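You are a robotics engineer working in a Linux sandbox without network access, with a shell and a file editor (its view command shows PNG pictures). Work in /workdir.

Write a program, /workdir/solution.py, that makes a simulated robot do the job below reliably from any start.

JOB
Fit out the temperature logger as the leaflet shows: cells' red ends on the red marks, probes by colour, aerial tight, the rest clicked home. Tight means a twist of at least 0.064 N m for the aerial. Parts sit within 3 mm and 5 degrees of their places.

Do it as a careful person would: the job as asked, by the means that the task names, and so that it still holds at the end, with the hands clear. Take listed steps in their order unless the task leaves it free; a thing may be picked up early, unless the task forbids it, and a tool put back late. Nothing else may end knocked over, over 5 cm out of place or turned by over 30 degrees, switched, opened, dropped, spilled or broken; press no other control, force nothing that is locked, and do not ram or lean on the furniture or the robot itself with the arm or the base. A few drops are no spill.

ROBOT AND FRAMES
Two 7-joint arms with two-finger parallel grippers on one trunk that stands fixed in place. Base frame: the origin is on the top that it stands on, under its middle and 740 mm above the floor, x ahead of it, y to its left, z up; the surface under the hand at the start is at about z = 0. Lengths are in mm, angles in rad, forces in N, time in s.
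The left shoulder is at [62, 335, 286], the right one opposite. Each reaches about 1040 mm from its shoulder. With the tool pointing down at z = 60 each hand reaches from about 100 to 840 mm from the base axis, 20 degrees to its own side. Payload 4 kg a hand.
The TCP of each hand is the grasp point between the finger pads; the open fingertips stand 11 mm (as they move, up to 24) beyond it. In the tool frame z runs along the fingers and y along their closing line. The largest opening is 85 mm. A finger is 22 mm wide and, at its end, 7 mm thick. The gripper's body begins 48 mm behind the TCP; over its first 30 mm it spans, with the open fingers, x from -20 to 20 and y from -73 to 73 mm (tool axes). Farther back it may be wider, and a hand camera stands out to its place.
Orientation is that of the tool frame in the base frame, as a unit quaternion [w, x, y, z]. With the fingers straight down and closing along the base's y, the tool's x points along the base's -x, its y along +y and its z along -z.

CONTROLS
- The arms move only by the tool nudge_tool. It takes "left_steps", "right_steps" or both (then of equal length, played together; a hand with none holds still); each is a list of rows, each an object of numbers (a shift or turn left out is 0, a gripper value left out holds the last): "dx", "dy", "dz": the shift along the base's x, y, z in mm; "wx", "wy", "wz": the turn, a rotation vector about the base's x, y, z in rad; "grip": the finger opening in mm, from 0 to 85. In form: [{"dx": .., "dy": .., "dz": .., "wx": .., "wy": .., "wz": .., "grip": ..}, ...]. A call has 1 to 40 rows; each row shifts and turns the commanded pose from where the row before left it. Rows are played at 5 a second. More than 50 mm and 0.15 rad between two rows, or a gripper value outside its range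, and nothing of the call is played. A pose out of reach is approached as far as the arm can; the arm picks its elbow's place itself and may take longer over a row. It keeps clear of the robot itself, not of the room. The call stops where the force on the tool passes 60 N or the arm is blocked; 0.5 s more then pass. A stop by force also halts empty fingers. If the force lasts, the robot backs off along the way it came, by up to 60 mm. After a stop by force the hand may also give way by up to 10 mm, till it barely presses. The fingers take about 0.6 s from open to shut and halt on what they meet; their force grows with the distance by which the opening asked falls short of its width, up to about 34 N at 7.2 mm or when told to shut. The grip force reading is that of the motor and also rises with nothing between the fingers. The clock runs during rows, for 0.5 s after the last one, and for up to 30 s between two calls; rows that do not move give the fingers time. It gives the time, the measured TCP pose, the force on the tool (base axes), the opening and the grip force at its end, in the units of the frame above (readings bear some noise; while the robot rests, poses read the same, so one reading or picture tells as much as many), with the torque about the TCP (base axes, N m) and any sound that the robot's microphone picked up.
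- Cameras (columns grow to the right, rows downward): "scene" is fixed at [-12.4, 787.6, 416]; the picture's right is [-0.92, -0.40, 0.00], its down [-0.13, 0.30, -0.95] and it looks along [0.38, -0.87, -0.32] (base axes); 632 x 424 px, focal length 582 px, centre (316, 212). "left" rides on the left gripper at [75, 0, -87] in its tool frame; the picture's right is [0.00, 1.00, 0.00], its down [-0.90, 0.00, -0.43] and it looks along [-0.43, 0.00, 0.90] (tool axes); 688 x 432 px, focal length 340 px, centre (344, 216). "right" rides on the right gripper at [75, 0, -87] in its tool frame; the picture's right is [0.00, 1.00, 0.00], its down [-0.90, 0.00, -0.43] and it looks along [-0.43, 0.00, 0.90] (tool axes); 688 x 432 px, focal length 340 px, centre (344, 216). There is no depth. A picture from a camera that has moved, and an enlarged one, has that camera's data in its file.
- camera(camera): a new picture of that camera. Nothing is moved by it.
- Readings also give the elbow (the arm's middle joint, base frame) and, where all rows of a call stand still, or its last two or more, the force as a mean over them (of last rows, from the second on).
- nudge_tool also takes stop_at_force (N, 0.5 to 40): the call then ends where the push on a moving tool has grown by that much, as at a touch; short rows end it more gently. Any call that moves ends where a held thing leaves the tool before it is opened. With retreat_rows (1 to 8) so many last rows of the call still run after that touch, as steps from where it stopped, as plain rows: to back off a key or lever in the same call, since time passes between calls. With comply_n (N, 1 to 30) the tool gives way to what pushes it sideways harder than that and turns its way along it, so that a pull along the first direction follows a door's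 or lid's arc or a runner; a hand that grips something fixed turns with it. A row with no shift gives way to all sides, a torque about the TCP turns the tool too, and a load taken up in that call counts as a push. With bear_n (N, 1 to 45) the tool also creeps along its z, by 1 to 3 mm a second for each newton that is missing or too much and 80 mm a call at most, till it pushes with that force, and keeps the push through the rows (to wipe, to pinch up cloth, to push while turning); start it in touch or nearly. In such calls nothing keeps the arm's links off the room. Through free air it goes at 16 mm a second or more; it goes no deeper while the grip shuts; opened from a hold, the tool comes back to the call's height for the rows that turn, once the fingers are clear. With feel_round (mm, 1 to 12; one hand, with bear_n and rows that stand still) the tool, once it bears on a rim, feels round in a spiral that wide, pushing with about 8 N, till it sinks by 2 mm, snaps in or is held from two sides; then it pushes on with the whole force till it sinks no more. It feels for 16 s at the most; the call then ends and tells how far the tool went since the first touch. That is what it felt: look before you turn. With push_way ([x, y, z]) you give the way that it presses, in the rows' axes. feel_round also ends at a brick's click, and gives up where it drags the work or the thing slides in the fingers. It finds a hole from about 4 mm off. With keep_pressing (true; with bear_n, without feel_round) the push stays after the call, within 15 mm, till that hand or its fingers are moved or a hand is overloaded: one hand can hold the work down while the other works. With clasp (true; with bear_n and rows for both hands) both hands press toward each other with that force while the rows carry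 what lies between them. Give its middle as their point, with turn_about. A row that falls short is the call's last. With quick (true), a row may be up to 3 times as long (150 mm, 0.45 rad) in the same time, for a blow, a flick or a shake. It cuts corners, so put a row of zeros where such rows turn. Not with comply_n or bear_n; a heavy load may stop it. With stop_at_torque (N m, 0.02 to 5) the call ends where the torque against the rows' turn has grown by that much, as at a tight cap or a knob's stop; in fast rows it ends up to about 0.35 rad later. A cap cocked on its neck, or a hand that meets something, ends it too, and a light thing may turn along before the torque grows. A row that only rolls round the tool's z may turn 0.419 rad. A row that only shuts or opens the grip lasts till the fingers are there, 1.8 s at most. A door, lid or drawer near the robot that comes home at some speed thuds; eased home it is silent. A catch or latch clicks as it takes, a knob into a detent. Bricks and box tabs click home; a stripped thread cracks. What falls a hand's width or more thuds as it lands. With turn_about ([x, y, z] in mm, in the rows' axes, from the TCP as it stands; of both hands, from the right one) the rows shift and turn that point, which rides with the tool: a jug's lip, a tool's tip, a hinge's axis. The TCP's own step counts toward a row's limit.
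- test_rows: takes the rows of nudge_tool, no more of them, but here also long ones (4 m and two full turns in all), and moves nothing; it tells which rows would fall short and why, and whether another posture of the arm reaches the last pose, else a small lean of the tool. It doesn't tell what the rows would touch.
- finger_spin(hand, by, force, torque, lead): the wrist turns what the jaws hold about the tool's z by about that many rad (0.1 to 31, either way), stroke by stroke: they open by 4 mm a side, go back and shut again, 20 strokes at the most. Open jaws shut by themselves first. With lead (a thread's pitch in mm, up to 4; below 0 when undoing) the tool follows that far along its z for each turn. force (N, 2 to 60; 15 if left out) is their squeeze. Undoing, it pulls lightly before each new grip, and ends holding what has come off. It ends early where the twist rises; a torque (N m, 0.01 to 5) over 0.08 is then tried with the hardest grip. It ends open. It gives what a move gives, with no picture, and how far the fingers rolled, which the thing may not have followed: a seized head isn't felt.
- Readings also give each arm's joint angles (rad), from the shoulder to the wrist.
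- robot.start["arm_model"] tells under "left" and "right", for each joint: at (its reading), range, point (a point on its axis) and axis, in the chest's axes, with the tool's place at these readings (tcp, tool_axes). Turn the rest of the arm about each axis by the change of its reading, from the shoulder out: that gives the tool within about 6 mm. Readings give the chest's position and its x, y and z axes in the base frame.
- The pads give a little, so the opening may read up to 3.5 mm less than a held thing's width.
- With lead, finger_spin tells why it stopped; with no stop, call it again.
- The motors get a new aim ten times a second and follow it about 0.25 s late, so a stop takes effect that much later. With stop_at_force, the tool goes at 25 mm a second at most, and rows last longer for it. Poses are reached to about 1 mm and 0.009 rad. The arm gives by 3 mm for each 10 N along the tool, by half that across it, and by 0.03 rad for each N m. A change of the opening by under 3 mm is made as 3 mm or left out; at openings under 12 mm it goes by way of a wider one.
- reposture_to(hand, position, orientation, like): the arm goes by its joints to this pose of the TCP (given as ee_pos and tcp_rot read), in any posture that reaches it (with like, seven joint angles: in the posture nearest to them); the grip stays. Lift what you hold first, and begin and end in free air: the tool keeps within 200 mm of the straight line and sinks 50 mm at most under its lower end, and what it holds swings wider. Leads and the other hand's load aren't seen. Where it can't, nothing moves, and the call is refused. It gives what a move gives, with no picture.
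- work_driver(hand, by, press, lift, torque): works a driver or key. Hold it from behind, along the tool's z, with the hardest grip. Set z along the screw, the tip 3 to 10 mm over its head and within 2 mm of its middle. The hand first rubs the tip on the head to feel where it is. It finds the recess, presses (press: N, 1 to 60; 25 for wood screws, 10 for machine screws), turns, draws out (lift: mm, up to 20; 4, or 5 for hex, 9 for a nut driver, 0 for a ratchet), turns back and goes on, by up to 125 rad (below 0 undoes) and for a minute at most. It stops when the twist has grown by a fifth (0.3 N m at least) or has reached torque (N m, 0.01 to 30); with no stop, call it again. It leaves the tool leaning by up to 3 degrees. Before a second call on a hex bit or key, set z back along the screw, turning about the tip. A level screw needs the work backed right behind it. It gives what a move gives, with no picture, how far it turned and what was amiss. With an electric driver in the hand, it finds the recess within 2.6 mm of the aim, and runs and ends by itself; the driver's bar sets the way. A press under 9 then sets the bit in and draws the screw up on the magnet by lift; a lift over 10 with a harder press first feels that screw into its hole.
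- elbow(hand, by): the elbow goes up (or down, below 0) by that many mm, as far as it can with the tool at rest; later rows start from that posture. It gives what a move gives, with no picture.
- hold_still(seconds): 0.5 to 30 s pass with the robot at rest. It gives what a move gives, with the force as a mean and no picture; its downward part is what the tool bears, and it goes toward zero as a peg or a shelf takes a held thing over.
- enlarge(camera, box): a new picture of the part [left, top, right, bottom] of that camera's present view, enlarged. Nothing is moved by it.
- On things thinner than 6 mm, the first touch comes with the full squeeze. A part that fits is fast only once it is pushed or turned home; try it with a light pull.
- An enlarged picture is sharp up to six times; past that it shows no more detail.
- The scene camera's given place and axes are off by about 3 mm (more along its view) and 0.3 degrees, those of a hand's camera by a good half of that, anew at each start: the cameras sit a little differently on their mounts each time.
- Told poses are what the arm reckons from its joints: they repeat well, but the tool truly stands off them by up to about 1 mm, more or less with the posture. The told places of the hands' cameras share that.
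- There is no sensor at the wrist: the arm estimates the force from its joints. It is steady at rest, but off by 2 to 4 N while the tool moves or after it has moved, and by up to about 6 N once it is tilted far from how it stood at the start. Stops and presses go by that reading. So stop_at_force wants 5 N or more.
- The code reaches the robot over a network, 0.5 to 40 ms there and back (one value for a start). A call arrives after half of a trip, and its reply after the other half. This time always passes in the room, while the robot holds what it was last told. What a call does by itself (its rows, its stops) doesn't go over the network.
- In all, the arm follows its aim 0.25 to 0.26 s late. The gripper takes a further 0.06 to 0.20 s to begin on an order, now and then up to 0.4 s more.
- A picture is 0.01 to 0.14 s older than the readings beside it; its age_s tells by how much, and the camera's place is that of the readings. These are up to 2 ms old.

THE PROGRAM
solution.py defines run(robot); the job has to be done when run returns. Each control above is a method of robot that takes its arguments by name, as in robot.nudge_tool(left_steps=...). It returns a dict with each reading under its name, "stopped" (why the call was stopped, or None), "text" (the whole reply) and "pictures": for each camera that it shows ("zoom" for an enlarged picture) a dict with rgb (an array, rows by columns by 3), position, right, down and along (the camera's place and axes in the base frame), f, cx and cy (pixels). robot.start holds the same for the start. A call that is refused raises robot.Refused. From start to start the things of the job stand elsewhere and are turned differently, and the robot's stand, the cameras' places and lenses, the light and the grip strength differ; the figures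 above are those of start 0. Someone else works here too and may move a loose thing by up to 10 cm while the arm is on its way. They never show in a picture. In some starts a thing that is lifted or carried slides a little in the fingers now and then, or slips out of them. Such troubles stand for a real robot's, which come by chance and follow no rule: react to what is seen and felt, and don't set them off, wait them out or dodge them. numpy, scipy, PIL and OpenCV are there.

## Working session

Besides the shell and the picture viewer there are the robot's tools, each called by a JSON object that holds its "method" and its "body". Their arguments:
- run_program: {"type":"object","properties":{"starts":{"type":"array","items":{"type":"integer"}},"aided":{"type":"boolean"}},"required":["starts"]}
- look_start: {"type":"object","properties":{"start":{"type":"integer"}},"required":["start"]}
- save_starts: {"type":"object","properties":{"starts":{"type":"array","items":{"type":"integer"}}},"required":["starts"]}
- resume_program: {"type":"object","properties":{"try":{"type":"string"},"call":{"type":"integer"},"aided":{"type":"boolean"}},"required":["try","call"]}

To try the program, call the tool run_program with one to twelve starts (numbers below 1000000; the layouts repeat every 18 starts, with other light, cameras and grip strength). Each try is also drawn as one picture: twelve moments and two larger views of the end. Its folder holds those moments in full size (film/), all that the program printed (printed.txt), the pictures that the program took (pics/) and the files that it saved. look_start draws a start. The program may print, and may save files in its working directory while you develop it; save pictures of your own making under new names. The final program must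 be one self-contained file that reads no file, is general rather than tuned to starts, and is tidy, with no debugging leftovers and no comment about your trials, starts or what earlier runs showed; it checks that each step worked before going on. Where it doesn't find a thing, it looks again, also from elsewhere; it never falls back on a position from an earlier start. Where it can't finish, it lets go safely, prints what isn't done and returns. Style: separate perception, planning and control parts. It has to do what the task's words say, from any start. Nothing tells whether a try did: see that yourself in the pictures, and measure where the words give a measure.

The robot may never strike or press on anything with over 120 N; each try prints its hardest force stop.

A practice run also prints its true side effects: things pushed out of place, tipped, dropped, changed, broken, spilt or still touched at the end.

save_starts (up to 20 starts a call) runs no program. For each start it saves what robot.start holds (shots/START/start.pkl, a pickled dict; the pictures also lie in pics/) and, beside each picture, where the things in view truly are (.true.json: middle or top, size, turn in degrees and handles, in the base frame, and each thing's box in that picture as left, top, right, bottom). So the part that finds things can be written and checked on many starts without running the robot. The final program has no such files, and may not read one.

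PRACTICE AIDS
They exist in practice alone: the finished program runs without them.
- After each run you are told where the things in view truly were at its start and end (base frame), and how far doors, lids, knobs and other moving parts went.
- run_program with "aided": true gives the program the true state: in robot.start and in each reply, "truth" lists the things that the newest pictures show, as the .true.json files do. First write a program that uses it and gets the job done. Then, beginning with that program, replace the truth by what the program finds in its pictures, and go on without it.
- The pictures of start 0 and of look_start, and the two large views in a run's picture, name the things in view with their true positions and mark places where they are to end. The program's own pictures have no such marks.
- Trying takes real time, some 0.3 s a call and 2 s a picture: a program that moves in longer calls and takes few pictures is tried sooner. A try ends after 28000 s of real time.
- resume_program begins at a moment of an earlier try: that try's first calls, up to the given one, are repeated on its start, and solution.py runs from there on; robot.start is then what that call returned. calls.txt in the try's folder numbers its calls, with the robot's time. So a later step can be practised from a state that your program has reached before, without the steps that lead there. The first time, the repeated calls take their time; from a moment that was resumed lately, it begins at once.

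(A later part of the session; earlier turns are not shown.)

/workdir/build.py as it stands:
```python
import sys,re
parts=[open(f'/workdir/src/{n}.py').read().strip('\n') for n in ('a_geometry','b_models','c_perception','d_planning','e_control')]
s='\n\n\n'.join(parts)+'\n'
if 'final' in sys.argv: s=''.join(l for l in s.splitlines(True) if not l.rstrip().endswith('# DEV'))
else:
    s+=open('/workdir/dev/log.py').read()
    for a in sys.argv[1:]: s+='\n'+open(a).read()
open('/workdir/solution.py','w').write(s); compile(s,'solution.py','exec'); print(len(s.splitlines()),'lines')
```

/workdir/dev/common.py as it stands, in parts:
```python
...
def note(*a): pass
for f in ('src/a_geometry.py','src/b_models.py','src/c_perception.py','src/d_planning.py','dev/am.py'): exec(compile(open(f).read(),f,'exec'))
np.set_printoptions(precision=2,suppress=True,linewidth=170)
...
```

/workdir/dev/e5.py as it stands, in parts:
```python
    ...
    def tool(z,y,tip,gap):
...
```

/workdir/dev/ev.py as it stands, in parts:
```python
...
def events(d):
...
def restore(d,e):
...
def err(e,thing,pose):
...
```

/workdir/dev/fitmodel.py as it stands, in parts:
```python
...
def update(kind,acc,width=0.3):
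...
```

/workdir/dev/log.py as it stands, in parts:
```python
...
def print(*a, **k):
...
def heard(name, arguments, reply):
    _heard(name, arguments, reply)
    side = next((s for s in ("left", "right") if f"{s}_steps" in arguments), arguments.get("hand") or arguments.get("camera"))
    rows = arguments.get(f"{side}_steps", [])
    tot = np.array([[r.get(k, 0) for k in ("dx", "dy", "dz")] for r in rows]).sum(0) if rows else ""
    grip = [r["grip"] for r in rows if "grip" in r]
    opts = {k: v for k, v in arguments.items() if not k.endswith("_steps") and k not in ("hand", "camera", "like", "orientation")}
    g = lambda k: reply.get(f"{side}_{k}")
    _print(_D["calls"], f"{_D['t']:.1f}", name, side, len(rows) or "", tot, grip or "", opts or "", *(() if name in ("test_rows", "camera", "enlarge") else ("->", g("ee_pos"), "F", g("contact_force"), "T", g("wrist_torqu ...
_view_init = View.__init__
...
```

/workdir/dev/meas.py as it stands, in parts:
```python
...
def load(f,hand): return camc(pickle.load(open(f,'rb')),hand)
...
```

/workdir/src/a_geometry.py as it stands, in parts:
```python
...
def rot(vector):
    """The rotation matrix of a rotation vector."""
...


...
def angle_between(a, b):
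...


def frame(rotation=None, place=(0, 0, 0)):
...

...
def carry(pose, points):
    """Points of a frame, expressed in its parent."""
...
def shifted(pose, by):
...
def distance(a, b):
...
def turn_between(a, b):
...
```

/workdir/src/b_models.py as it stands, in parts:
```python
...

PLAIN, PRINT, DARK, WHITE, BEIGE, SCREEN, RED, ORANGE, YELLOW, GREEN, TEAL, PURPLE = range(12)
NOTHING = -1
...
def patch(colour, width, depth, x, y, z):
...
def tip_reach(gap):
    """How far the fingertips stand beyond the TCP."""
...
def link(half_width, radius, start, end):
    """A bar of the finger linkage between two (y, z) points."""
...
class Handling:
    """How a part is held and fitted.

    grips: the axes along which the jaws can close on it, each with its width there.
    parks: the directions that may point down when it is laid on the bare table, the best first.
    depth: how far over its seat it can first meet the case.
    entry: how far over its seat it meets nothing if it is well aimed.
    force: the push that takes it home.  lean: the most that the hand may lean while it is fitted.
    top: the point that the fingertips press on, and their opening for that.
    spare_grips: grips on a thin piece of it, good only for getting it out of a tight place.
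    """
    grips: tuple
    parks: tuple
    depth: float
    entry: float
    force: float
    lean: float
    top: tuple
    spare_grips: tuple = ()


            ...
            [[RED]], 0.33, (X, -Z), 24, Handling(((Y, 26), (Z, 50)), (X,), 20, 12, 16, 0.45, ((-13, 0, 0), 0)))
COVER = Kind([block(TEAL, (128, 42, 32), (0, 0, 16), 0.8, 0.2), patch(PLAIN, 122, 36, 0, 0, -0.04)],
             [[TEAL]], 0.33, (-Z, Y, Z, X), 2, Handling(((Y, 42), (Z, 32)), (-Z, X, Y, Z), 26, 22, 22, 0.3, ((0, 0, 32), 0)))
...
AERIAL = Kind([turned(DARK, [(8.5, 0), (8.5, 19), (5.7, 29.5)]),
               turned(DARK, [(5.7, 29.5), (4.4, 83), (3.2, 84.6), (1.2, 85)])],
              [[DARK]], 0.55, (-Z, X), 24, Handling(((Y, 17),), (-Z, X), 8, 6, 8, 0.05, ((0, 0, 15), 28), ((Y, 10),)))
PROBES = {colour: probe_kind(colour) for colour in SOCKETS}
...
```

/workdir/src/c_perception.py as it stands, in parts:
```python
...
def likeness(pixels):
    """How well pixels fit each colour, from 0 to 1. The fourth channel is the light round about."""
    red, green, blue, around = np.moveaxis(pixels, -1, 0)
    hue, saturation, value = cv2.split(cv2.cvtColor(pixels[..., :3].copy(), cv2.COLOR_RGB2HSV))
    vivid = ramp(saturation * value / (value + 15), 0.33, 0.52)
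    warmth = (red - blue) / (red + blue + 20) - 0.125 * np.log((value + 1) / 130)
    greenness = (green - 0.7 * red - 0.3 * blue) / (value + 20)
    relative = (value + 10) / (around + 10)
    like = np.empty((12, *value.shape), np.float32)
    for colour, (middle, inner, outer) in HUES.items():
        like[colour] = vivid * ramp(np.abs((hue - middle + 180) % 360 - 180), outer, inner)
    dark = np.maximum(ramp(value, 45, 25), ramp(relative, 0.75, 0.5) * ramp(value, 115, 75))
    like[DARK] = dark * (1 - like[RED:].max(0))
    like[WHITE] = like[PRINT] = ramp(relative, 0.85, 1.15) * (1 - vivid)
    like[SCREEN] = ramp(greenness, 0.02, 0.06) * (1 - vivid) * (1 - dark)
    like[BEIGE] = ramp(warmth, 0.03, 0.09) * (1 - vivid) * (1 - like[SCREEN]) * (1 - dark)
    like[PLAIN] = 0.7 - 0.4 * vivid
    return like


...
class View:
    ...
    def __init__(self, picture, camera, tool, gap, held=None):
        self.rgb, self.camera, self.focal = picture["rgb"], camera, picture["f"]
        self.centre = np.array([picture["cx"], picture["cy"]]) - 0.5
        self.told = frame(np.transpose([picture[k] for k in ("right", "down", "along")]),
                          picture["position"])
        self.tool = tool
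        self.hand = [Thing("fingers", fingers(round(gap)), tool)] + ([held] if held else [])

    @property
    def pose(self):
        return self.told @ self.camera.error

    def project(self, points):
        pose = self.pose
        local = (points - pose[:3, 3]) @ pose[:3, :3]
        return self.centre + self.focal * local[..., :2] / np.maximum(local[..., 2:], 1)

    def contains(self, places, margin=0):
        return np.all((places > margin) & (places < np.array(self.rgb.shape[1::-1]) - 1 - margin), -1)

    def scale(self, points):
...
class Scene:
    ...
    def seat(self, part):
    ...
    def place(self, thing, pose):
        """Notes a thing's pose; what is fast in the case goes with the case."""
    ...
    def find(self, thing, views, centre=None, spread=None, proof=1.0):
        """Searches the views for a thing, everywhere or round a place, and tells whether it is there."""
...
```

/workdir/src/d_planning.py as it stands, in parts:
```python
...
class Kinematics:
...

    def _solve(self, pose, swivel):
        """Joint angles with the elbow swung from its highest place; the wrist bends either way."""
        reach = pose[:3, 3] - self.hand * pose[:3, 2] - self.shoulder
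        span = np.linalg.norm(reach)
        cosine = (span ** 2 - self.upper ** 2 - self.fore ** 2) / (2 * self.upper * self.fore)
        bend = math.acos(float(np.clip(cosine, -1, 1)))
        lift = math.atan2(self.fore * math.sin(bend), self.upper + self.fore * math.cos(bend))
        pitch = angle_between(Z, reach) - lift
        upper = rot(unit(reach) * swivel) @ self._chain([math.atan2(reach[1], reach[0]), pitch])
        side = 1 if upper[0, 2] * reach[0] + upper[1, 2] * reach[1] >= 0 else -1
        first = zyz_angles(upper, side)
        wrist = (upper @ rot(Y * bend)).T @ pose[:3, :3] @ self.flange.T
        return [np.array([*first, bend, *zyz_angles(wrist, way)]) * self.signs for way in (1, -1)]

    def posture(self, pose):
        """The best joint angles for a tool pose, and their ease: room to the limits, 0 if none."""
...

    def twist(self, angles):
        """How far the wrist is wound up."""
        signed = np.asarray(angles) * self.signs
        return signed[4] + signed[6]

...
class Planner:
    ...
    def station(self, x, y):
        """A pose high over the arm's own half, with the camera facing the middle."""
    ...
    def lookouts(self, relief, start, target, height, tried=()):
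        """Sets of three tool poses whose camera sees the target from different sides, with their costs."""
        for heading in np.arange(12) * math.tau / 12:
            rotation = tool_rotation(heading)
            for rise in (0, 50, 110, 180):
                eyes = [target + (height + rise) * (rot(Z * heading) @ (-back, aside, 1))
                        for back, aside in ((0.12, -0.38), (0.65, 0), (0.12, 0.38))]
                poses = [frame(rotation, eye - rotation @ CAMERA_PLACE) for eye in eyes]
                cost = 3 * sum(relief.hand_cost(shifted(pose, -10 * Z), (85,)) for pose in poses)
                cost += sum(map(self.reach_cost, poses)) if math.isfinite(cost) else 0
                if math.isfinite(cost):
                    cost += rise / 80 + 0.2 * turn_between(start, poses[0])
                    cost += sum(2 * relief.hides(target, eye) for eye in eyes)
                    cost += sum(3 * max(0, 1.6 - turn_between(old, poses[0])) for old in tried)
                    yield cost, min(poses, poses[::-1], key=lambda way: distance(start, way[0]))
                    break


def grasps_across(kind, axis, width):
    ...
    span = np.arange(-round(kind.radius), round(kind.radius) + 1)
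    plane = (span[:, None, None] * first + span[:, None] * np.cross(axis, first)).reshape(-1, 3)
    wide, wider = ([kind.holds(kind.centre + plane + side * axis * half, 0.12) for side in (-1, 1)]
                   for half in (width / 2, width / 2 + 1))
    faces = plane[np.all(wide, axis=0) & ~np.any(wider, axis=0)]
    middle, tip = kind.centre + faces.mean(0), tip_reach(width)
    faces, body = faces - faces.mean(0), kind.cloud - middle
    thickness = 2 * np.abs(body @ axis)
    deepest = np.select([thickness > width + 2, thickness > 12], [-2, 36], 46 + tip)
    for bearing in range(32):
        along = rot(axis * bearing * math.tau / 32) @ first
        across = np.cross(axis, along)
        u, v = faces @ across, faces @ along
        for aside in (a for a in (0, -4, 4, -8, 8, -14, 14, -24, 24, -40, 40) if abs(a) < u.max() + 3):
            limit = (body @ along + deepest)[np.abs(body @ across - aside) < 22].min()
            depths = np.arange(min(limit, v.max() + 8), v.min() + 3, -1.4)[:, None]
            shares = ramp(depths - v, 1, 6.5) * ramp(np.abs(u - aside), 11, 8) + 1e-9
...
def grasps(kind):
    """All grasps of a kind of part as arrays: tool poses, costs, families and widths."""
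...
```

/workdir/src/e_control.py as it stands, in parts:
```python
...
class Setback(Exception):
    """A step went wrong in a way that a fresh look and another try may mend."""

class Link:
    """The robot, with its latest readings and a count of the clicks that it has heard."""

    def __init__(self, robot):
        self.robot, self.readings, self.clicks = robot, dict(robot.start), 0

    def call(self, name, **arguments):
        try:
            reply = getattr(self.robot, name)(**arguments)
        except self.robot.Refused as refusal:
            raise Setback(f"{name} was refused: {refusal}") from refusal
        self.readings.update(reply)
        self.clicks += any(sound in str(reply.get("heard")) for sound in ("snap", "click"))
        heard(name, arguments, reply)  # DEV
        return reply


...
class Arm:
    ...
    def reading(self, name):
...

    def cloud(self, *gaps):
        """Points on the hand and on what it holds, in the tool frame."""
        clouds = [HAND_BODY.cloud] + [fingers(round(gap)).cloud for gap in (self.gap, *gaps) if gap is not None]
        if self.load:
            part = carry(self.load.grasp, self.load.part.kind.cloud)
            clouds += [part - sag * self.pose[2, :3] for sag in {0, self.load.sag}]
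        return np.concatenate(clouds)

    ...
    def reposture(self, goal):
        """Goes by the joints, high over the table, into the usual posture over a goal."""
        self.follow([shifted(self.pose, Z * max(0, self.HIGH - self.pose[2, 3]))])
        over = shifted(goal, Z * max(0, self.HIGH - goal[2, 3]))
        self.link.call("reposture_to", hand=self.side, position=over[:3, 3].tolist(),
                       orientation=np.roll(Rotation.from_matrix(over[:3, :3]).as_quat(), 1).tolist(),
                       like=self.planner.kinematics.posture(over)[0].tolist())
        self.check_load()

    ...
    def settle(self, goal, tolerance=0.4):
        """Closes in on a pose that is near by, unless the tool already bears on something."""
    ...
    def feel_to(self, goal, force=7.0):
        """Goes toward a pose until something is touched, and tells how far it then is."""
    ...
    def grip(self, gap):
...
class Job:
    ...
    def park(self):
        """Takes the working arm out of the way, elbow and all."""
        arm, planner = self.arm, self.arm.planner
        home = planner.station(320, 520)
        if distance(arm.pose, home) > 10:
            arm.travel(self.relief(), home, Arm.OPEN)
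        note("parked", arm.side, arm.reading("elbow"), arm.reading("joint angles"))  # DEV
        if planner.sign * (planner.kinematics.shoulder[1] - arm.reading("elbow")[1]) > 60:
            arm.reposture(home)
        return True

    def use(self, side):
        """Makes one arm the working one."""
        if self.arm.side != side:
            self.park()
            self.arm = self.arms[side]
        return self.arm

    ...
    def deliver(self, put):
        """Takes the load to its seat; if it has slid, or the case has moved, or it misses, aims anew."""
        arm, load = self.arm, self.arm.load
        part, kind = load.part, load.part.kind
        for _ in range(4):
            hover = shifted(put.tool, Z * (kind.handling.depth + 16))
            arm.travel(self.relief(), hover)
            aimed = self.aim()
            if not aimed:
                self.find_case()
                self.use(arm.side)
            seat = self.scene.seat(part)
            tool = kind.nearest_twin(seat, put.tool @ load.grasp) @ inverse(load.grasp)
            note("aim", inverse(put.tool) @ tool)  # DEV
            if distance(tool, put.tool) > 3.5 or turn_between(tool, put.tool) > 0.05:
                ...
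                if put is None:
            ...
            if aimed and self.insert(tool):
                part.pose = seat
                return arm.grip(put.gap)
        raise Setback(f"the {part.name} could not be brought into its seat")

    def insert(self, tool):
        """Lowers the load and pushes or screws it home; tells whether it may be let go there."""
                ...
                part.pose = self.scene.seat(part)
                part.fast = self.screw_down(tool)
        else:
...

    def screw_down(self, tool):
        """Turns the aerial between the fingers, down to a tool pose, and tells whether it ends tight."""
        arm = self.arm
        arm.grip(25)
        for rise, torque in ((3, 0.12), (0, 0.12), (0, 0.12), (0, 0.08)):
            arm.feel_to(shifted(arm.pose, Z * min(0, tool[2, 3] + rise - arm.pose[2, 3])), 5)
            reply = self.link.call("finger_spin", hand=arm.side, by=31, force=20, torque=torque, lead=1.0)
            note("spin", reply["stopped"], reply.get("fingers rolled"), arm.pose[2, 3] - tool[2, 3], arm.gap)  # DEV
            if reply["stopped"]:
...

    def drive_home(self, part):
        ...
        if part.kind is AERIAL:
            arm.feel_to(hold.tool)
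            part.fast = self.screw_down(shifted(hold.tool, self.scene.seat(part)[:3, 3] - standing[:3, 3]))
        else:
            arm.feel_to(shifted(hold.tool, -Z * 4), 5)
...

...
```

View /workdir/runs/026_start110/o044_find_cover.jpg

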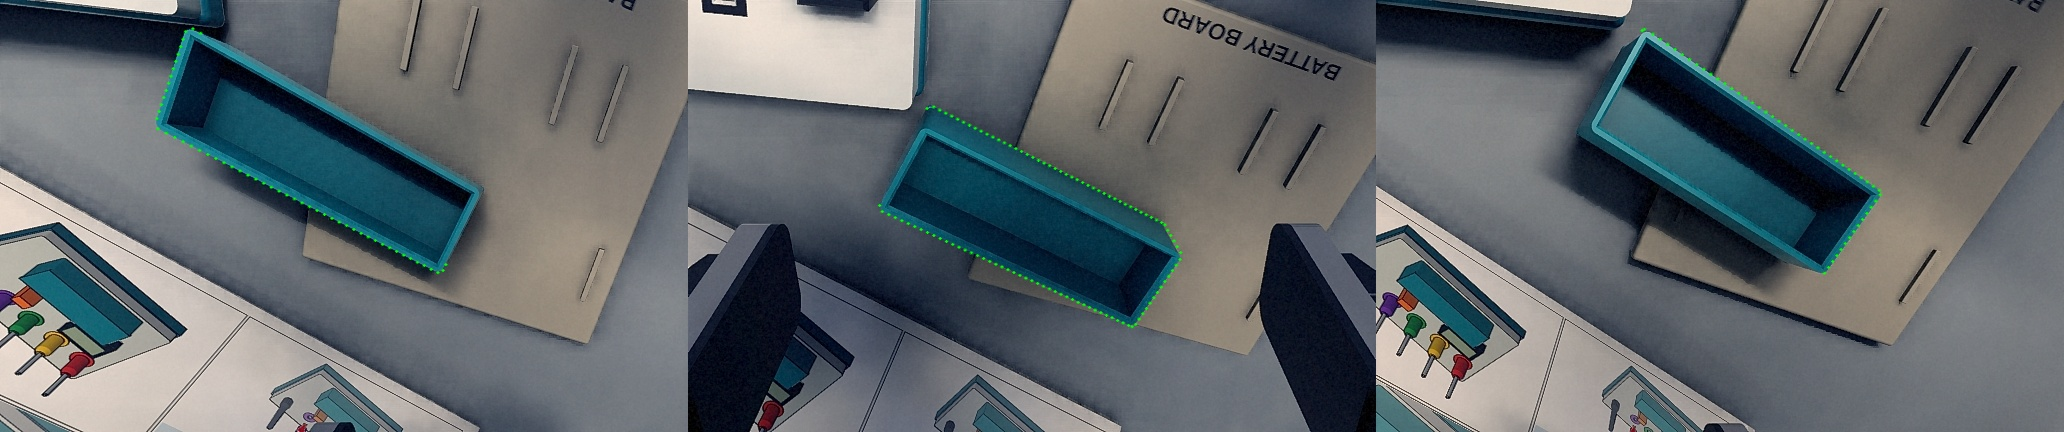

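View /workdir/runs/026_start110/o054_find_cover.jpg

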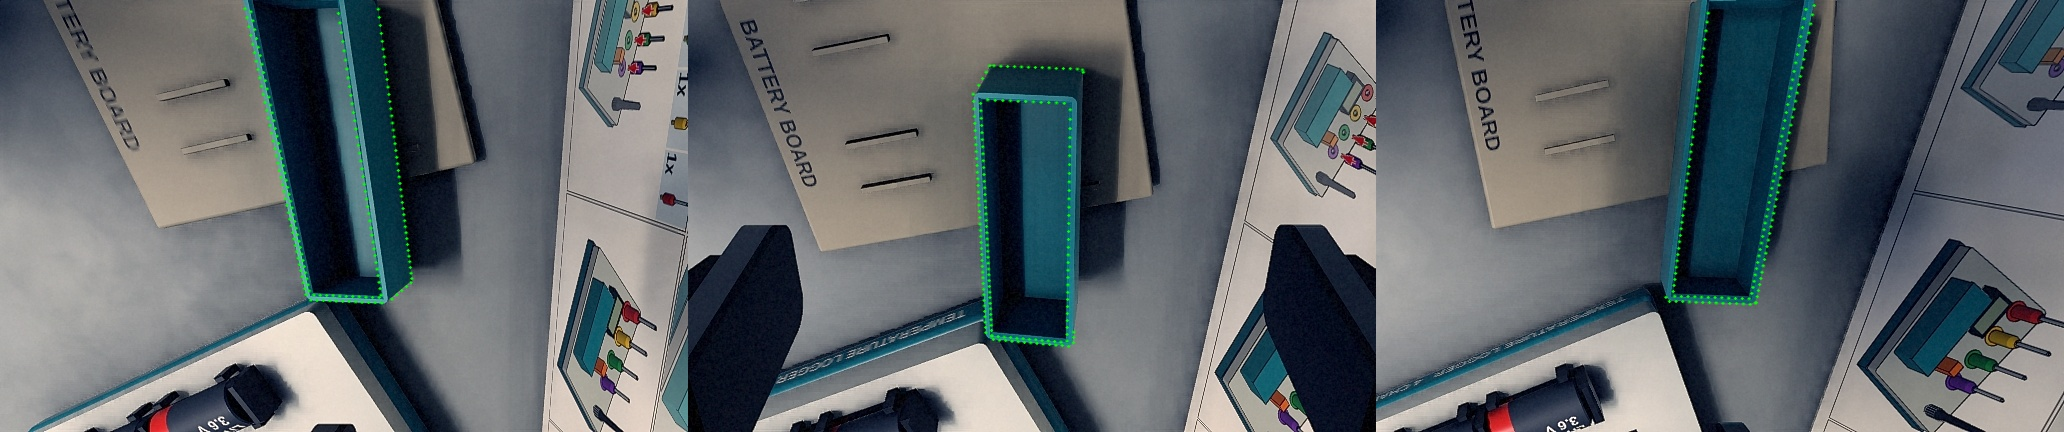

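```bash
cd /workdir && rm -rf src_bak6 && cp -r src src_bak6 && cat dev/f2.py dev/f6.py dev/par.sh; sed -n 1,60p dev/f1.py
```

```text
exec(open('/workdir/dev/ev.py').read())
# replays the finds of a run in order, with the scene as the replay has it
pat=os.environ.get('PAT','01[45]'); only=os.environ.get('ONLY')
for d in dirs(pat):
    out=[]; N=0
    for e in events(d):
        if e['what']!='find' or (only and not re.search(only,e['name'])): continue
        sc,by,V=restore(d,e); th=by[e['name']]
        for t in sc.parts:
            if t.pose is not None and np.abs(err(e,t,t.pose)).max()>15: t.pose=None
        res={}
        def note(tag,thing,pose,support,found,views): res.update(pose=pose,support=support)
        t0=time.time(); sc.find(th,V,*e['k']['a'],**e['k']['kw']); E=err(e,th,res['pose'])
        bad=np.abs(E[:2]).max()>6 or th.kind.level is None and abs(E[2])>4.5
        ok=(res['support'] or 0)>th.kind.proof*(list(e['k']['a'][2:])+[e['k']['kw'].get('proof',1)])[0]; N+=1
        if bad and ok or not bad and not ok: out.append(f"{'WRONG ' if bad else 'weak '}{e['name'][:7]}/{len(V)} {res['support'] or 0:.2f} {E.round().astype(int).tolist()}#{e['n']}")
    print(d.split('start')[1],N,'; '.join(out),flush=True)
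exec(open('/workdir/dev/ev.py').read())
d='/workdir/runs/'+sys.argv[1]; EV=events(d)
for n in map(int,sys.argv[2:]):
    e=[e for e in EV if e['n']==n][0]
    sc,by,V=restore(d,e); th=by[e['name']]; res={}
    def note(tag,thing,pose,support,found,views): res.update(pose=pose,support=support)
    sc.find(th,V,*e['k']['a'],**e['k']['kw']); print(n,e['name'],err(e,th,res['pose']).round(1),res['support'],res['pose'] is not None and round(math.degrees(angle_between(Z,res['pose'][:3,2]))))
#!/bin/bash
export OMP_NUM_THREADS=1 OPENBLAS_NUM_THREADS=1
python3 "$@" $(seq 18 26) > /tmp/o1 2>&1 & python3 "$@" $(seq 27 35) > /tmp/o2 2>&1; wait; cat /tmp/o1 /tmp/o2
exec(open('/workdir/dev/ev.py').read())
# evidence maps for the first aerial search of a run
d=dirs('01[45]')[0]
for e in events(d):
    if e['what']=='find' and e['name']=='aerial':
        sc,by,V=restore(d,e); th=by['aerial']
        S=Search(AERIAL,V,sc.known(th))
        ims=[np.vstack([v.rgb,cv2.resize(np.dstack([(127+127*m[0])]*3).astype(np.uint8),(688,432))]) for v,m in zip(V,S.maps)]
        sheet(ims[:3],'view/a.jpg',3)
        t=e['truth']['aerial'][0]['centre']; P=flat(t[0],t[1],t[2]-42.5)
        print('true',S.score(P[None]),judge(AERIAL,refine(AERIAL,P,V,sc.known(th),LOOSE),V,sc.known(th)).support,t)
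        c=e['k']['a'][0]; low,high=np.append(c[:2]-190,5),np.append(c[:2]+190,85)
        pk=S.peaks([DARK],low,high); print(np.array(pk))
        B=S.best(S.guesses([DARK],pk),5); print(S.score(B),[carry(b,AERIAL.centre) for b in B])
        break
```

```bash
cd /workdir && cat dev/ev.py && python - <<'E'
import re
def sub(f,a,b,n=1):
    s=open(f).read(); assert s.count(a)==n,(f,a,s.count(a)); open(f,'w').write(s.replace(a,b))
M,P,L,C='src/b_models.py','src/c_perception.py','src/d_planning.py','src/e_control.py'
# the open side of the cover
sub(M,"PLAIN, PRINT, DARK, WHITE, BEIGE, SCREEN, RED, ORANGE, YELLOW, GREEN, TEAL, PURPLE = range(12)",
      "PLAIN, PRINT, DARK, WHITE, BEIGE, SCREEN, HOLLOW, RED, ORANGE, YELLOW, GREEN, TEAL, PURPLE = range(13)")
sub(M,"patch(PLAIN, 122, 36, 0, 0, -0.04)","patch(HOLLOW, 122, 36, 0, 0, -0.04)")
sub(P,"like = np.empty((12, *value.shape), np.float32)","like = np.empty((PURPLE + 1, *value.shape), np.float32)")
sub(P,"    like[WHITE] = like[PRINT]","    like[HOLLOW] = np.maximum(like[TEAL], like[DARK])\n    like[WHITE] = like[PRINT]")
# the aerial is carried by its mast
sub(M,"Handling(((Y, 17),), (-Z, X), 8, 6, 8, 0.05, ((0, 0, 15), 28), ((Y, 10),)))","Handling(((Y, 10),), (-Z, X), 8, 6, 8, 0.05, ((0, 0, 15), 28), ((Y, 17),)))")
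sub(M,"spare_grips: grips on a thin piece of it, good only for getting it out of a tight place.","spare_grips: less firm grips, good only for getting it out of a tight place.")
E
python build.py; python - <<'E'
exec(open('/workdir/solution.py').read().split('# ---- development logging')[0])
t,c,f,w=grasps(AERIAL)
up=t[:,2,2]<-0.999
for i in np.flatnonzero(up): print(t[i,:3,3].round(1),round(c[i],2),w[i],f[i]) if abs(t[i,0,3])<5 else None
E
```

```text
import sys,glob,pickle,os,re
sys.path.insert(0,'/workdir/dev')
exec(open('/workdir/dev/common.py').read())
def events(d):
    out=[]
    with open(d+'/events.pkl','rb') as f:
        while True:
            try: out.append(pickle.load(f))
            except Exception: return out
def _rgb(d,call):
    return cv2.imread(picfiles(d)[call])[...,::-1].copy()
@functools.cache
def picfiles(d):
    fs=sorted((f for f in glob.glob(f'{d}/pics/*.png') if not os.path.basename(f).startswith('000')),key=lambda f:int(os.path.basename(f).split('_')[0]))
    calls=[int(l.split()[0]) for l in open(d+'/trace.txt') if l.split()[2] in ('camera','enlarge')]
    assert len(fs)>=len(calls),(len(fs),len(calls)); return dict(zip(calls,fs))
def restore(d,e):
    sc=Scene(); by={t.name:t for t in [sc.case,sc.leaflet,*sc.boards,*sc.parts]}
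    for n,(p,a,b) in e['things'].items(): by[n].pose,by[n].fast,by[n].fitted=p,a,b
    V=[]
    for m in e['views']:
        c=Camera(); c.cast,c.error=m['cast'],m['error']; T=m['told']
        V.append(View(dict(rgb=_rgb(d,m['call']),f=m['focal'],cx=m['centre'][0]+.5,cy=m['centre'][1]+.5,right=T[:3,0],down=T[:3,1],along=T[:3,2],position=T[:3,3]),c,m['tool'],m['gap'],*[Thing(n,by[n].kind,p) for n,p in m.get('held',[])]))
    return sc,by,V
NAMES={"first cell": "lithium cell", "second cell": "lithium cell", "cover": "battery cover", "display": "display module", "case": "logger case", "leaflet": "logger leaflet"}
def err(e,thing,pose):
    c=e['truth'].get(NAMES.get(thing.name,thing.name))
    if not c or pose is None: return np.full(3,999.)
    m=carry(pose,thing.kind.centre) if thing.kind.level is None else pose[:3,3]
    t=min(c,key=lambda t:np.linalg.norm(m-t['centre'])); return m-t['centre']
def dirs(pat):
    want=[a for a in sys.argv[1:] if a.isdigit()]
    return [d for d in sorted(glob.glob(f'/workdir/runs/{pat}_start*'),key=lambda d:int(d.split('start')[-1])) if not want or str(int(d.split('start')[-1])%18+18) in want]
2340 lines
[-0.   0.  53.1] 0.66 10 -17
[-0.   0.  53.1] 0.66 10 17
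[-0.   0.  54.5] 0.69 10 -17
[-0.   0.  54.5] 0.69 10 17
[-0.   0.  55.9] 0.73 10 -17
[-0.   0.  55.9] 0.73 10 17
[-0.   0.  57.3] 0.77 10 -17
[-0.   0.  57.3] 0.77 10 17
[-0.   0.  58.7] 0.81 10 -17
[-0.   0.  58.7] 0.81 10 17
[-0.   0.  60.1] 0.85 10 -17
[-0.   0.  60.1] 0.85 10 17
[-0.   0.  61.5] 0.89 10 -17
[-0.   0.  61.5] 0.89 10 17
[-0.   0.  62.9] 0.94 10 -17
[-0.   0.  62.9] 0.94 10 17
[-0.   0.  64.3] 0.99 10 -17
[-0.   0.  64.3] 0.99 10 17
[-0.   0.  65.7] 1.04 10 -17
[-0.   0.  65.7] 1.04 10 17
[-0.   0.  67.1] 1.1 10 -17
[-0.   0.  67.1] 1.1 10 17
[-0.   0.  68.5] 1.18 10 -17
[-0.   0.  68.5] 1.18 10 17
[-0.   0.  69.9] 1.26 10 -17
[-0.   0.  69.9] 1.26 10 17
[-0.   0.  71.3] 1.34 10 -17
[-0.   0.  71.3] 1.34 10 17
[-0.   0.  72.7] 1.41 10 -17
[-0.   0.  72.7] 1.41 10 17
[-0.   0.  74.1] 1.49 10 -17
[-0.   0.  74.1] 1.49 10 17
[-0.   0.  75.5] 1.57 10 -17
[-0.   0.  75.5] 1.57 10 17
[-0.   0.  76.9] 1.66 10 -17
[-0.   0.  76.9] 1.66 10 17
[-0.   0.  78.3] 1.73 10 -17
[-0.   0.  78.3] 1.73 10 17
[-0.   0.  79.7] 1.86 10 -17
[-0.   0.  79.7] 1.86 10 17
[-0.   0.  81.1] 2.18 10 -17
[-0.   0.  81.1] 2.18 10 17
[ 4.   0.  53.1] 0.9 10 -17
[ 4.   0.  53.1] 0.9 10 17
[ 4.   0.  54.5] 0.93 10 -17
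[ 4.   0.  54.5] 0.93 10 17
[ 4.   0.  55.9] 0.97 10 -17
[ 4.   0.  55.9] 0.97 10 17
[ 4.   0.  57.3] 1.01 10 -17
[ 4.   0.  57.3] 1.01 10 17
[ 4.   0.  58.7] 1.05 10 -17
[ 4.   0.  58.7] 1.05 10 17
[ 4.   0.  60.1] 1.09 10 -17
[ 4.   0.  60.1] 1.09 10 17
[ 4.   0.  61.5] 1.13 10 -17
[ 4.   0.  61.5] 1.13 10 17
[ 4.   0.  62.9] 1.18 10 -17
[ 4.   0.  62.9] 1.18 10 17
[ 4.   0.  64.3] 1.23 10 -17
[ 4.   0.  64.3] 1.23 10 17
[ 4.   0.  65.7] 1.28 10 -17
[ 4.   0.  65.7] 1.28 10 17
[ 4.   0.  67.1] 1.34 10 -17
[ 4.   0.  67.1] 1.34 10 17
[ 4.   0.  68.5] 1.42 10 -17
[ 4.   0.  68.5] 1.42 10 17
[ 4.   0.  69.9] 1.5 10 -17
[ 4.   0.  69.9] 1.5 10 17
[ 4.   0.  71.3] 1.58 10 -17
[ 4.   0.  71.3] 1.58 10 17
[ 4.   0.  72.7] 1.65 10 -17
[ 4.   0.  72.7] 1.65 10 17
[ 4.   0.  74.1] 1.73 10 -17
[ 4.   0.  74.1] 1.73 10 17
[ 4.   0.  75.5] 1.81 10 -17
[ 4.   0.  75.5] 1.81 10 17
[ 4.   0.  76.9] 1.9 10 -17
[ 4.   0.  76.9] 1.9 10 17
[ 4.   0.  78.3] 1.97 10 -17
[ 4.   0.  78.3] 1.97 10 17
[ 4.   0.  79.7] 2.1 10 -17
[ 4.   0.  79.7] 2.1 10 17
[-4.   0.  53.1] 0.9 10 -17
[-4.   0.  53.1] 0.9 10 17
[-4.   0.  54.5] 0.93 10 -17
[-4.   0.  54.5] 0.93 10 17
[-4.   0.  55.9] 0.97 10 -17
[-4.   0.  55.9] 0.97 10 17
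[-4.   0.  57.3] 1.01 10 -17
[-4.   0.  57.3] 1.01 10 17
[-4.   0.  58.7] 1.05 10 -17
[-4.   0.  58.7] 1.05 10 17
[-4.   0.  60.1] 1.09 10 -17
[-4.   0.  60.1] 1.09 10 17
[-4.   0.  61.5] 1.13 10 -17
[-4.   0.  61.5] 1.13 10 17
[-4.   0.  62.9] 1.18 10 -17
[-4.   0.  62.9] 1.18 10 17
[-4.   0.  64.3] 1.23 10 -17
[-4.   0.  64.3] 1.23 10 17
[-4.   0.  65.7] 1.28 10 -17
[-4.   0.  65.7] 1.28 10 17
[-4.   0.  67.1] 1.34 10 -17
[-4.   0.  67.1] 1.34 10 17
[-4.   0.  68.5] 1.42 10 -17
[-4.   0.  68.5] 1.42 10 17
[-4.   0.  69.9] 1.5 10 -17
[-4.   0.  69.9] 1.5 10 17
[-4.   0.  71.3] 1.58 10 -17
[-4.   0.  71.3] 1.58 10 17
[-4.   0.  72.7] 1.65 10 -17
[-4.   0.  72.7] 1.65 10 17
[-4.   0.  74.1] 1.73 10 -17
[-4.   0.  74.1] 1.73 10 17
[-4.   0.  75.5] 1.81 10 -17
[-4.   0.  75.5] 1.81 10 17
[-4.   0.  76.9] 1.9 10 -17
[-4.   0.  76.9] 1.9 10 17
[-4.   0.  78.3] 1.97 10 -17
[-4.   0.  78.3] 1.97 10 17
[-4.   0.  79.7] 2.1 10 -17
[-4.   0.  79.7] 2.1 10 17
[-0.  0. 39.] 5.23 17 83
[-0.  0. 39.] 5.23 17 117
```

```bash
cd /workdir && cat > dev/sub.py <<'E'
M,P,L,C,G='src/b_models.py','src/c_perception.py','src/d_planning.py','src/e_control.py','src/a_geometry.py'
def sub(f,a,b,n=1):
    s=open(f).read(); assert s.count(a)==n,(f,a,s.count(a)); open(f,'w').write(s.replace(a,b))
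E
python - <<'E'
exec(open('dev/sub.py').read())
sub(M,"Handling(((Y, 10),), (-Z, X)","Handling(((Y, 10.5),), (-Z, X)")
sub(L,"[-2, 36], 46 + tip)","[-5, 36], 46 + tip)")
sub(L,'''        reach = pose[:3, 3] - self.hand * pose[:3, 2] - self.shoulder
        span = np.linalg.norm(reach)
''','''        reach = self._reach(pose)
        span = np.linalg.norm(reach)
''')
sub(L,'''    def _solve(self, pose, swivel):''','''    def _reach(self, pose):
        return pose[:3, 3] - self.hand * pose[:3, 2] - self.shoulder

    def _solve(self, pose, swivel):''')
sub(L,'''    def twist(self, angles):''','''    def drift(self, angles, pose):
        """How far the first joint points away from the wrist. Left to grow, it turns the arm inside out."""
        x, y, _ = self._reach(pose)
        return abs(angles[0] * self.signs[0] - math.atan2(y, x))

    def twist(self, angles):''')
sub(L,'''            for rise in (0, 50, 110, 180):
                eyes = [target + (height + rise) * (rot(Z * heading) @ (-back, aside, 1))''',
'''            for rise, farther in ((0, 0), (50, 0), (110, 0), (180, 0), (0, 0.4), (110, 0.4)):
                eyes = [target + (height + rise) * (rot(Z * heading) @ (-back - farther, aside, 1))''')
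sub(L,"cost += rise / 80 + 0.2 * turn_between(start, poses[0])","cost += rise / 80 + 8 * farther + 0.2 * turn_between(start, poses[0])")
sub(C,'''class Link:''','''class Refusal(Setback):
    """The robot refused a call, and nothing moved."""


class Link:''')
sub(C,'raise Setback(f"{name} was refused','raise Refusal(f"{name} was refused')
sub(C,'''    def cloud(self, *gaps):''','''    @property
    def drift(self):
        return self.planner.kinematics.drift(self.reading("joint angles"), self.pose)

    def cloud(self, *gaps):''')
sub(C,'''        """Goes by the joints, high over the table, into the usual posture over a goal."""''','''        """Goes by the joints, high over the table, into the usual posture over a goal, if it can."""''')
sub(C,'''        self.link.call("reposture_to", hand=self.side, position=over[:3, 3].tolist(),
                       orientation=np.roll(Rotation.from_matrix(over[:3, :3]).as_quat(), 1).tolist(),
                       like=self.planner.kinematics.posture(over)[0].tolist())
''','''        with contextlib.suppress(Refusal):
            self.link.call("reposture_to", hand=self.side, position=over[:3, 3].tolist(),
                           orientation=np.roll(Rotation.from_matrix(over[:3, :3]).as_quat(), 1).tolist(),
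                           like=self.planner.kinematics.posture(over)[0].tolist())
        note("reposture", self.side, distance(self.pose, over), self.drift, self.reading("joint angles"))  # DEV
''')
sub(C,'''        """Takes the working arm out of the way, elbow and all."""
        arm, planner = self.arm, self.arm.planner
        home = planner.station(320, 520)
''','''        """Takes the working arm out of the way and into its usual posture."""
        arm, home = self.arm, self.arm.planner.station(320, 520)
''')
sub(C,'''        note("parked", arm.side, arm.reading("elbow"), arm.reading("joint angles"))  # DEV
        if planner.sign * (planner.kinematics.shoulder[1] - arm.reading("elbow")[1]) > 60:
''','''        note("parked", arm.side, arm.drift, arm.reading("elbow"), arm.reading("joint angles"))  # DEV
        if arm.drift > 0.3:
''')
sub(C,'''        """Makes one arm the working one."""
        if self.arm.side != side:
''','''        """Makes one arm the working one, in a good posture."""
        if self.arm.side != side or self.arm.drift > 1.5 and not self.arm.load:
''')
sub(C,'''                part.pose = seat
                return arm.grip(put.gap)
''','''                part.pose = seat
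                if arm.load:
                    arm.grip(put.gap)
                return
''')
sub(C,"part.fast = self.screw_down(tool)","part.fast = self.screw_down(part, arm.load.grasp[0, 3])")
sub(C,'''    def screw_down(self, tool):
        """Turns the aerial between the fingers, down to a tool pose, and tells whether it ends tight."""
        arm = self.arm
        arm.grip(25)
        for rise, torque in ((3, 0.12), (0, 0.12), (0, 0.12), (0, 0.08)):
            arm.feel_to(shifted(arm.pose, Z * min(0, tool[2, 3] + rise - arm.pose[2, 3])), 5)
''','''    def screw_down(self, part, aside=0.0):
        """Turns the aerial, which stands between the fingers, by its base; tells whether it ends tight."""
        arm, (point, gap) = self.arm, part.kind.handling.top
        level = carry(self.scene.seat(part), point)[2] + tip_reach(gap)
        arm.grip(gap)
        arm.settle(arm.pose @ frame(place=X * aside), 1.0)
        for rise, torque in ((3, 0.12), (0, 0.12), (0, 0.12), (0, 0.08)):
            arm.feel_to(shifted(arm.pose, Z * min(0, level + rise - arm.pose[2, 3])), 5)
''')
sub(C,'arm.pose[2, 3] - tool[2, 3], arm.gap)  # DEV','arm.pose[2, 3] - level, arm.gap)  # DEV')
sub(C,'''            arm.feel_to(hold.tool)
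            part.fast = self.screw_down(shifted(hold.tool, self.scene.seat(part)[:3, 3] - standing[:3, 3]))
''','''            part.fast = self.screw_down(part)
''')
sub('dev/log.py','''"gap", g("finger_gap"), reply''','''"gap", g("finger_gap"), "J", g("joint angles"), reply''')
E
python build.py; python - <<'E'
exec(open('/workdir/solution.py').read().split('# ---- development logging')[0])
t,c,f,w=grasps(AERIAL)
up=t[:,2,2]<-0.999
i=np.flatnonzero(up); i=i[np.argsort(c[i])][:4]; print(t[i,:3,3].round(1),c[i],w[i])
E
cat > dev/f7.py <<'E'
exec(open('/workdir/dev/ev.py').read())
# replays the cover's finds and compares the way up with the truth
for d in sorted(glob.glob('/workdir/runs/02[3-6]_start*'))[int(sys.argv[1])::2]:
    out=[]
    for e in events(d):
        if e['what']!='find' or e['name']!='cover': continue
        sc,by,V=restore(d,e); th=by['cover']; res={}
        def note(tag,thing,pose,support,found,views): res.update(pose=pose,support=support)
        sc.find(th,V,*e['k']['a'],**e['k']['kw']); E=err(e,th,res['pose'])
        if res['pose'] is None or 'battery cover' not in e['truth']: continue
        tt=e['truth']['battery cover'][0].get('tilt') or 0; my=math.degrees(angle_between(Z,res['pose'][:3,2]))
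        out.append(f"{'!!' if abs(tt-my)>20 else ''}{tt:.0f}/{my:.0f}({res['support']:.2f},{np.abs(E).max():.0f},{len(V)}v#{e['n']})")
    print(d[-12:],' '.join(out),flush=True)
E
export OMP_NUM_THREADS=1 OPENBLAS_NUM_THREADS=1; (timeout 560 python dev/f7.py 0 > /tmp/o1 2>&1 & timeout 560 python dev/f7.py 1 > /tmp/o2 2>&1; wait; cat /tmp/o1 /tmp/o2)
```

```text
2360 lines
[[-0.   0.  56.1]
 [-0.   0.  56.1]
 [-0.   0.  57.5]
 [-0.   0.  57.5]] [0.94103891 0.94103891 1.00922291 1.00922291] [10.5 10.5 10.5 10.5]
/023_start90 4/0(0.67,2,6v#7) 4/3(0.58,2,3v#48)
/023_start92 10/10(0.77,1,6v#7) !!10/172(0.48,1,3v#52) !!102/80(0.56,1,3v#55) !!102/79(0.55,1,3v#56) 102/103(0.53,1,3v#57) !!102/80(0.55,1,3v#58) !!102/79(0.56,1,3v#59) 102/103(0.54,1,3v#60) !!102/81(0.54,1,3v#61) !!102/78(0.59,0,3v#62) 102/103(0.53,1,3v#63) !!102/79(0.57,1,3v#64) !!102/79(0.57,1,3v#65) 102/103(0.53,1,3v#66)
/023_start94 4/0(0.76,2,6v#7) 4/0(0.70,1,3v#68) 6/0(0.82,2,3v#73) 6/6(0.68,0,3v#74)
024_start100 !!4/180(0.49,1,6v#7) 4/4(0.78,1,3v#38) !!90/180(0.22,40,3v#41) 90/90(0.68,1,3v#43) 90/90(0.61,2,3v#45) 0/0(0.55,2,3v#47)
/024_start96 !!15/170(0.49,2,6v#7) 15/15(0.70,2,3v#39) 180/180(0.45,21,3v#44) 180/180(0.63,1,3v#46) 180/180(0.62,1,3v#48) 90/90(0.60,1,3v#50) 90/90(0.50,1,3v#52) 0/0(0.53,1,3v#54) 0/0(0.71,1,3v#56)
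/024_start98 !!12/169(0.54,1,6v#7) !!12/171(0.49,1,3v#43) 180/180(0.54,1,3v#48) 180/180(0.54,1,3v#50) 90/90(0.44,1,3v#57) 0/0(0.60,1,3v#59)
025_start100 !!4/177(0.52,1,6v#7) 4/4(0.69,1,3v#38)
025_start103 0/0(0.74,1,6v#7) 0/0(0.77,0,3v#65)
025_start105 4/4(0.74,1,6v#7) 4/4(0.72,1,3v#38)
026_start107 4/0(0.68,1,6v#7) 4/4(0.62,1,3v#38) !!2/78(0.14,190,3v#43) !!2/82(0.42,42,3v#44) 2/2(0.70,1,3v#45) 0/0(0.68,1,3v#47)
026_start109 4/2(0.74,1,6v#7) 4/0(0.71,1,3v#38) !!0/84(0.26,38,3v#46) 0/0(0.80,1,3v#47) 0/0(0.49,0,3v#48)
026_start111 0/0(0.75,1,6v#7) 0/0(0.66,1,3v#50) 6/7(0.66,1,3v#53) 6/7(0.66,1,3v#54)
/023_start91 4/3(0.67,1,6v#7) 4/3(0.72,0,3v#42) 90/72(0.11,135,3v#50) 90/83(0.34,42,3v#51) 90/90(0.49,1,3v#52) 90/90(0.56,1,3v#54) 90/90(0.54,1,3v#56) 90/90(0.52,1,3v#57) 90/90(0.68,1,3v#59) 90/90(0.55,0,3v#61) 90/90(0.52,1,3v#62) 90/90(0.71,1,3v#63) 90/90(0.53,1,3v#65) 90/90(0.51,1,3v#66) 90/90(0.67,1,3v#68)
/023_start93 0/0(0.73,3,6v#7) 0/0(0.63,2,3v#67)
/023_start95 4/0(0.68,3,6v#7) 4/5(0.64,1,3v#49) !!17/166(0.31,37,3v#53) 17/17(0.72,1,3v#54)
024_start101 0/0(0.72,1,6v#7) 0/0(0.57,0,3v#37) !!0/90(0.41,28,3v#42) 0/0(0.68,1,3v#43) 0/0(0.72,1,3v#44)
/024_start97 !!15/167(0.55,1,6v#7) !!15/168(0.50,2,3v#36) 0/0(0.51,1,3v#38) !!18/169(0.25,45,3v#46) !!18/168(0.37,19,3v#49) !!18/166(0.56,2,3v#50) 0/0(0.61,1,3v#52)
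/024_start99 0/0(0.74,2,6v#7) 0/0(0.69,1,3v#77) 0/0(0.57,2,3v#81) 0/0(0.52,2,3v#83) 0/0(0.58,2,3v#86)
025_start102 0/0(0.75,1,6v#7) 0/0(0.67,1,3v#41)
025_start104 !!15/167(0.55,1,6v#7) 15/15(0.68,1,3v#39)
025_start106 4/0(0.77,1,6v#7) 4/5(0.62,2,3v#37)
026_start108 4/0(0.62,2,6v#7) 4/0(0.60,2,3v#39) !!0/75(0.31,52,3v#44) 0/0(0.79,2,3v#46)
026_start110 10/9(0.80,1,6v#7) 10/10(0.75,1,3v#39) 172/171(0.66,1,3v#43) 172/171(0.69,1,3v#44) 172/172(0.66,2,3v#54) 90/90(0.55,1,3v#56) 0/0(0.50,1,3v#58)
026_start112 4/0(0.79,1,6v#7) 4/4(0.57,0,3v#43) 8/9(0.74,1,3v#48) 8/8(0.73,1,3v#49)
```

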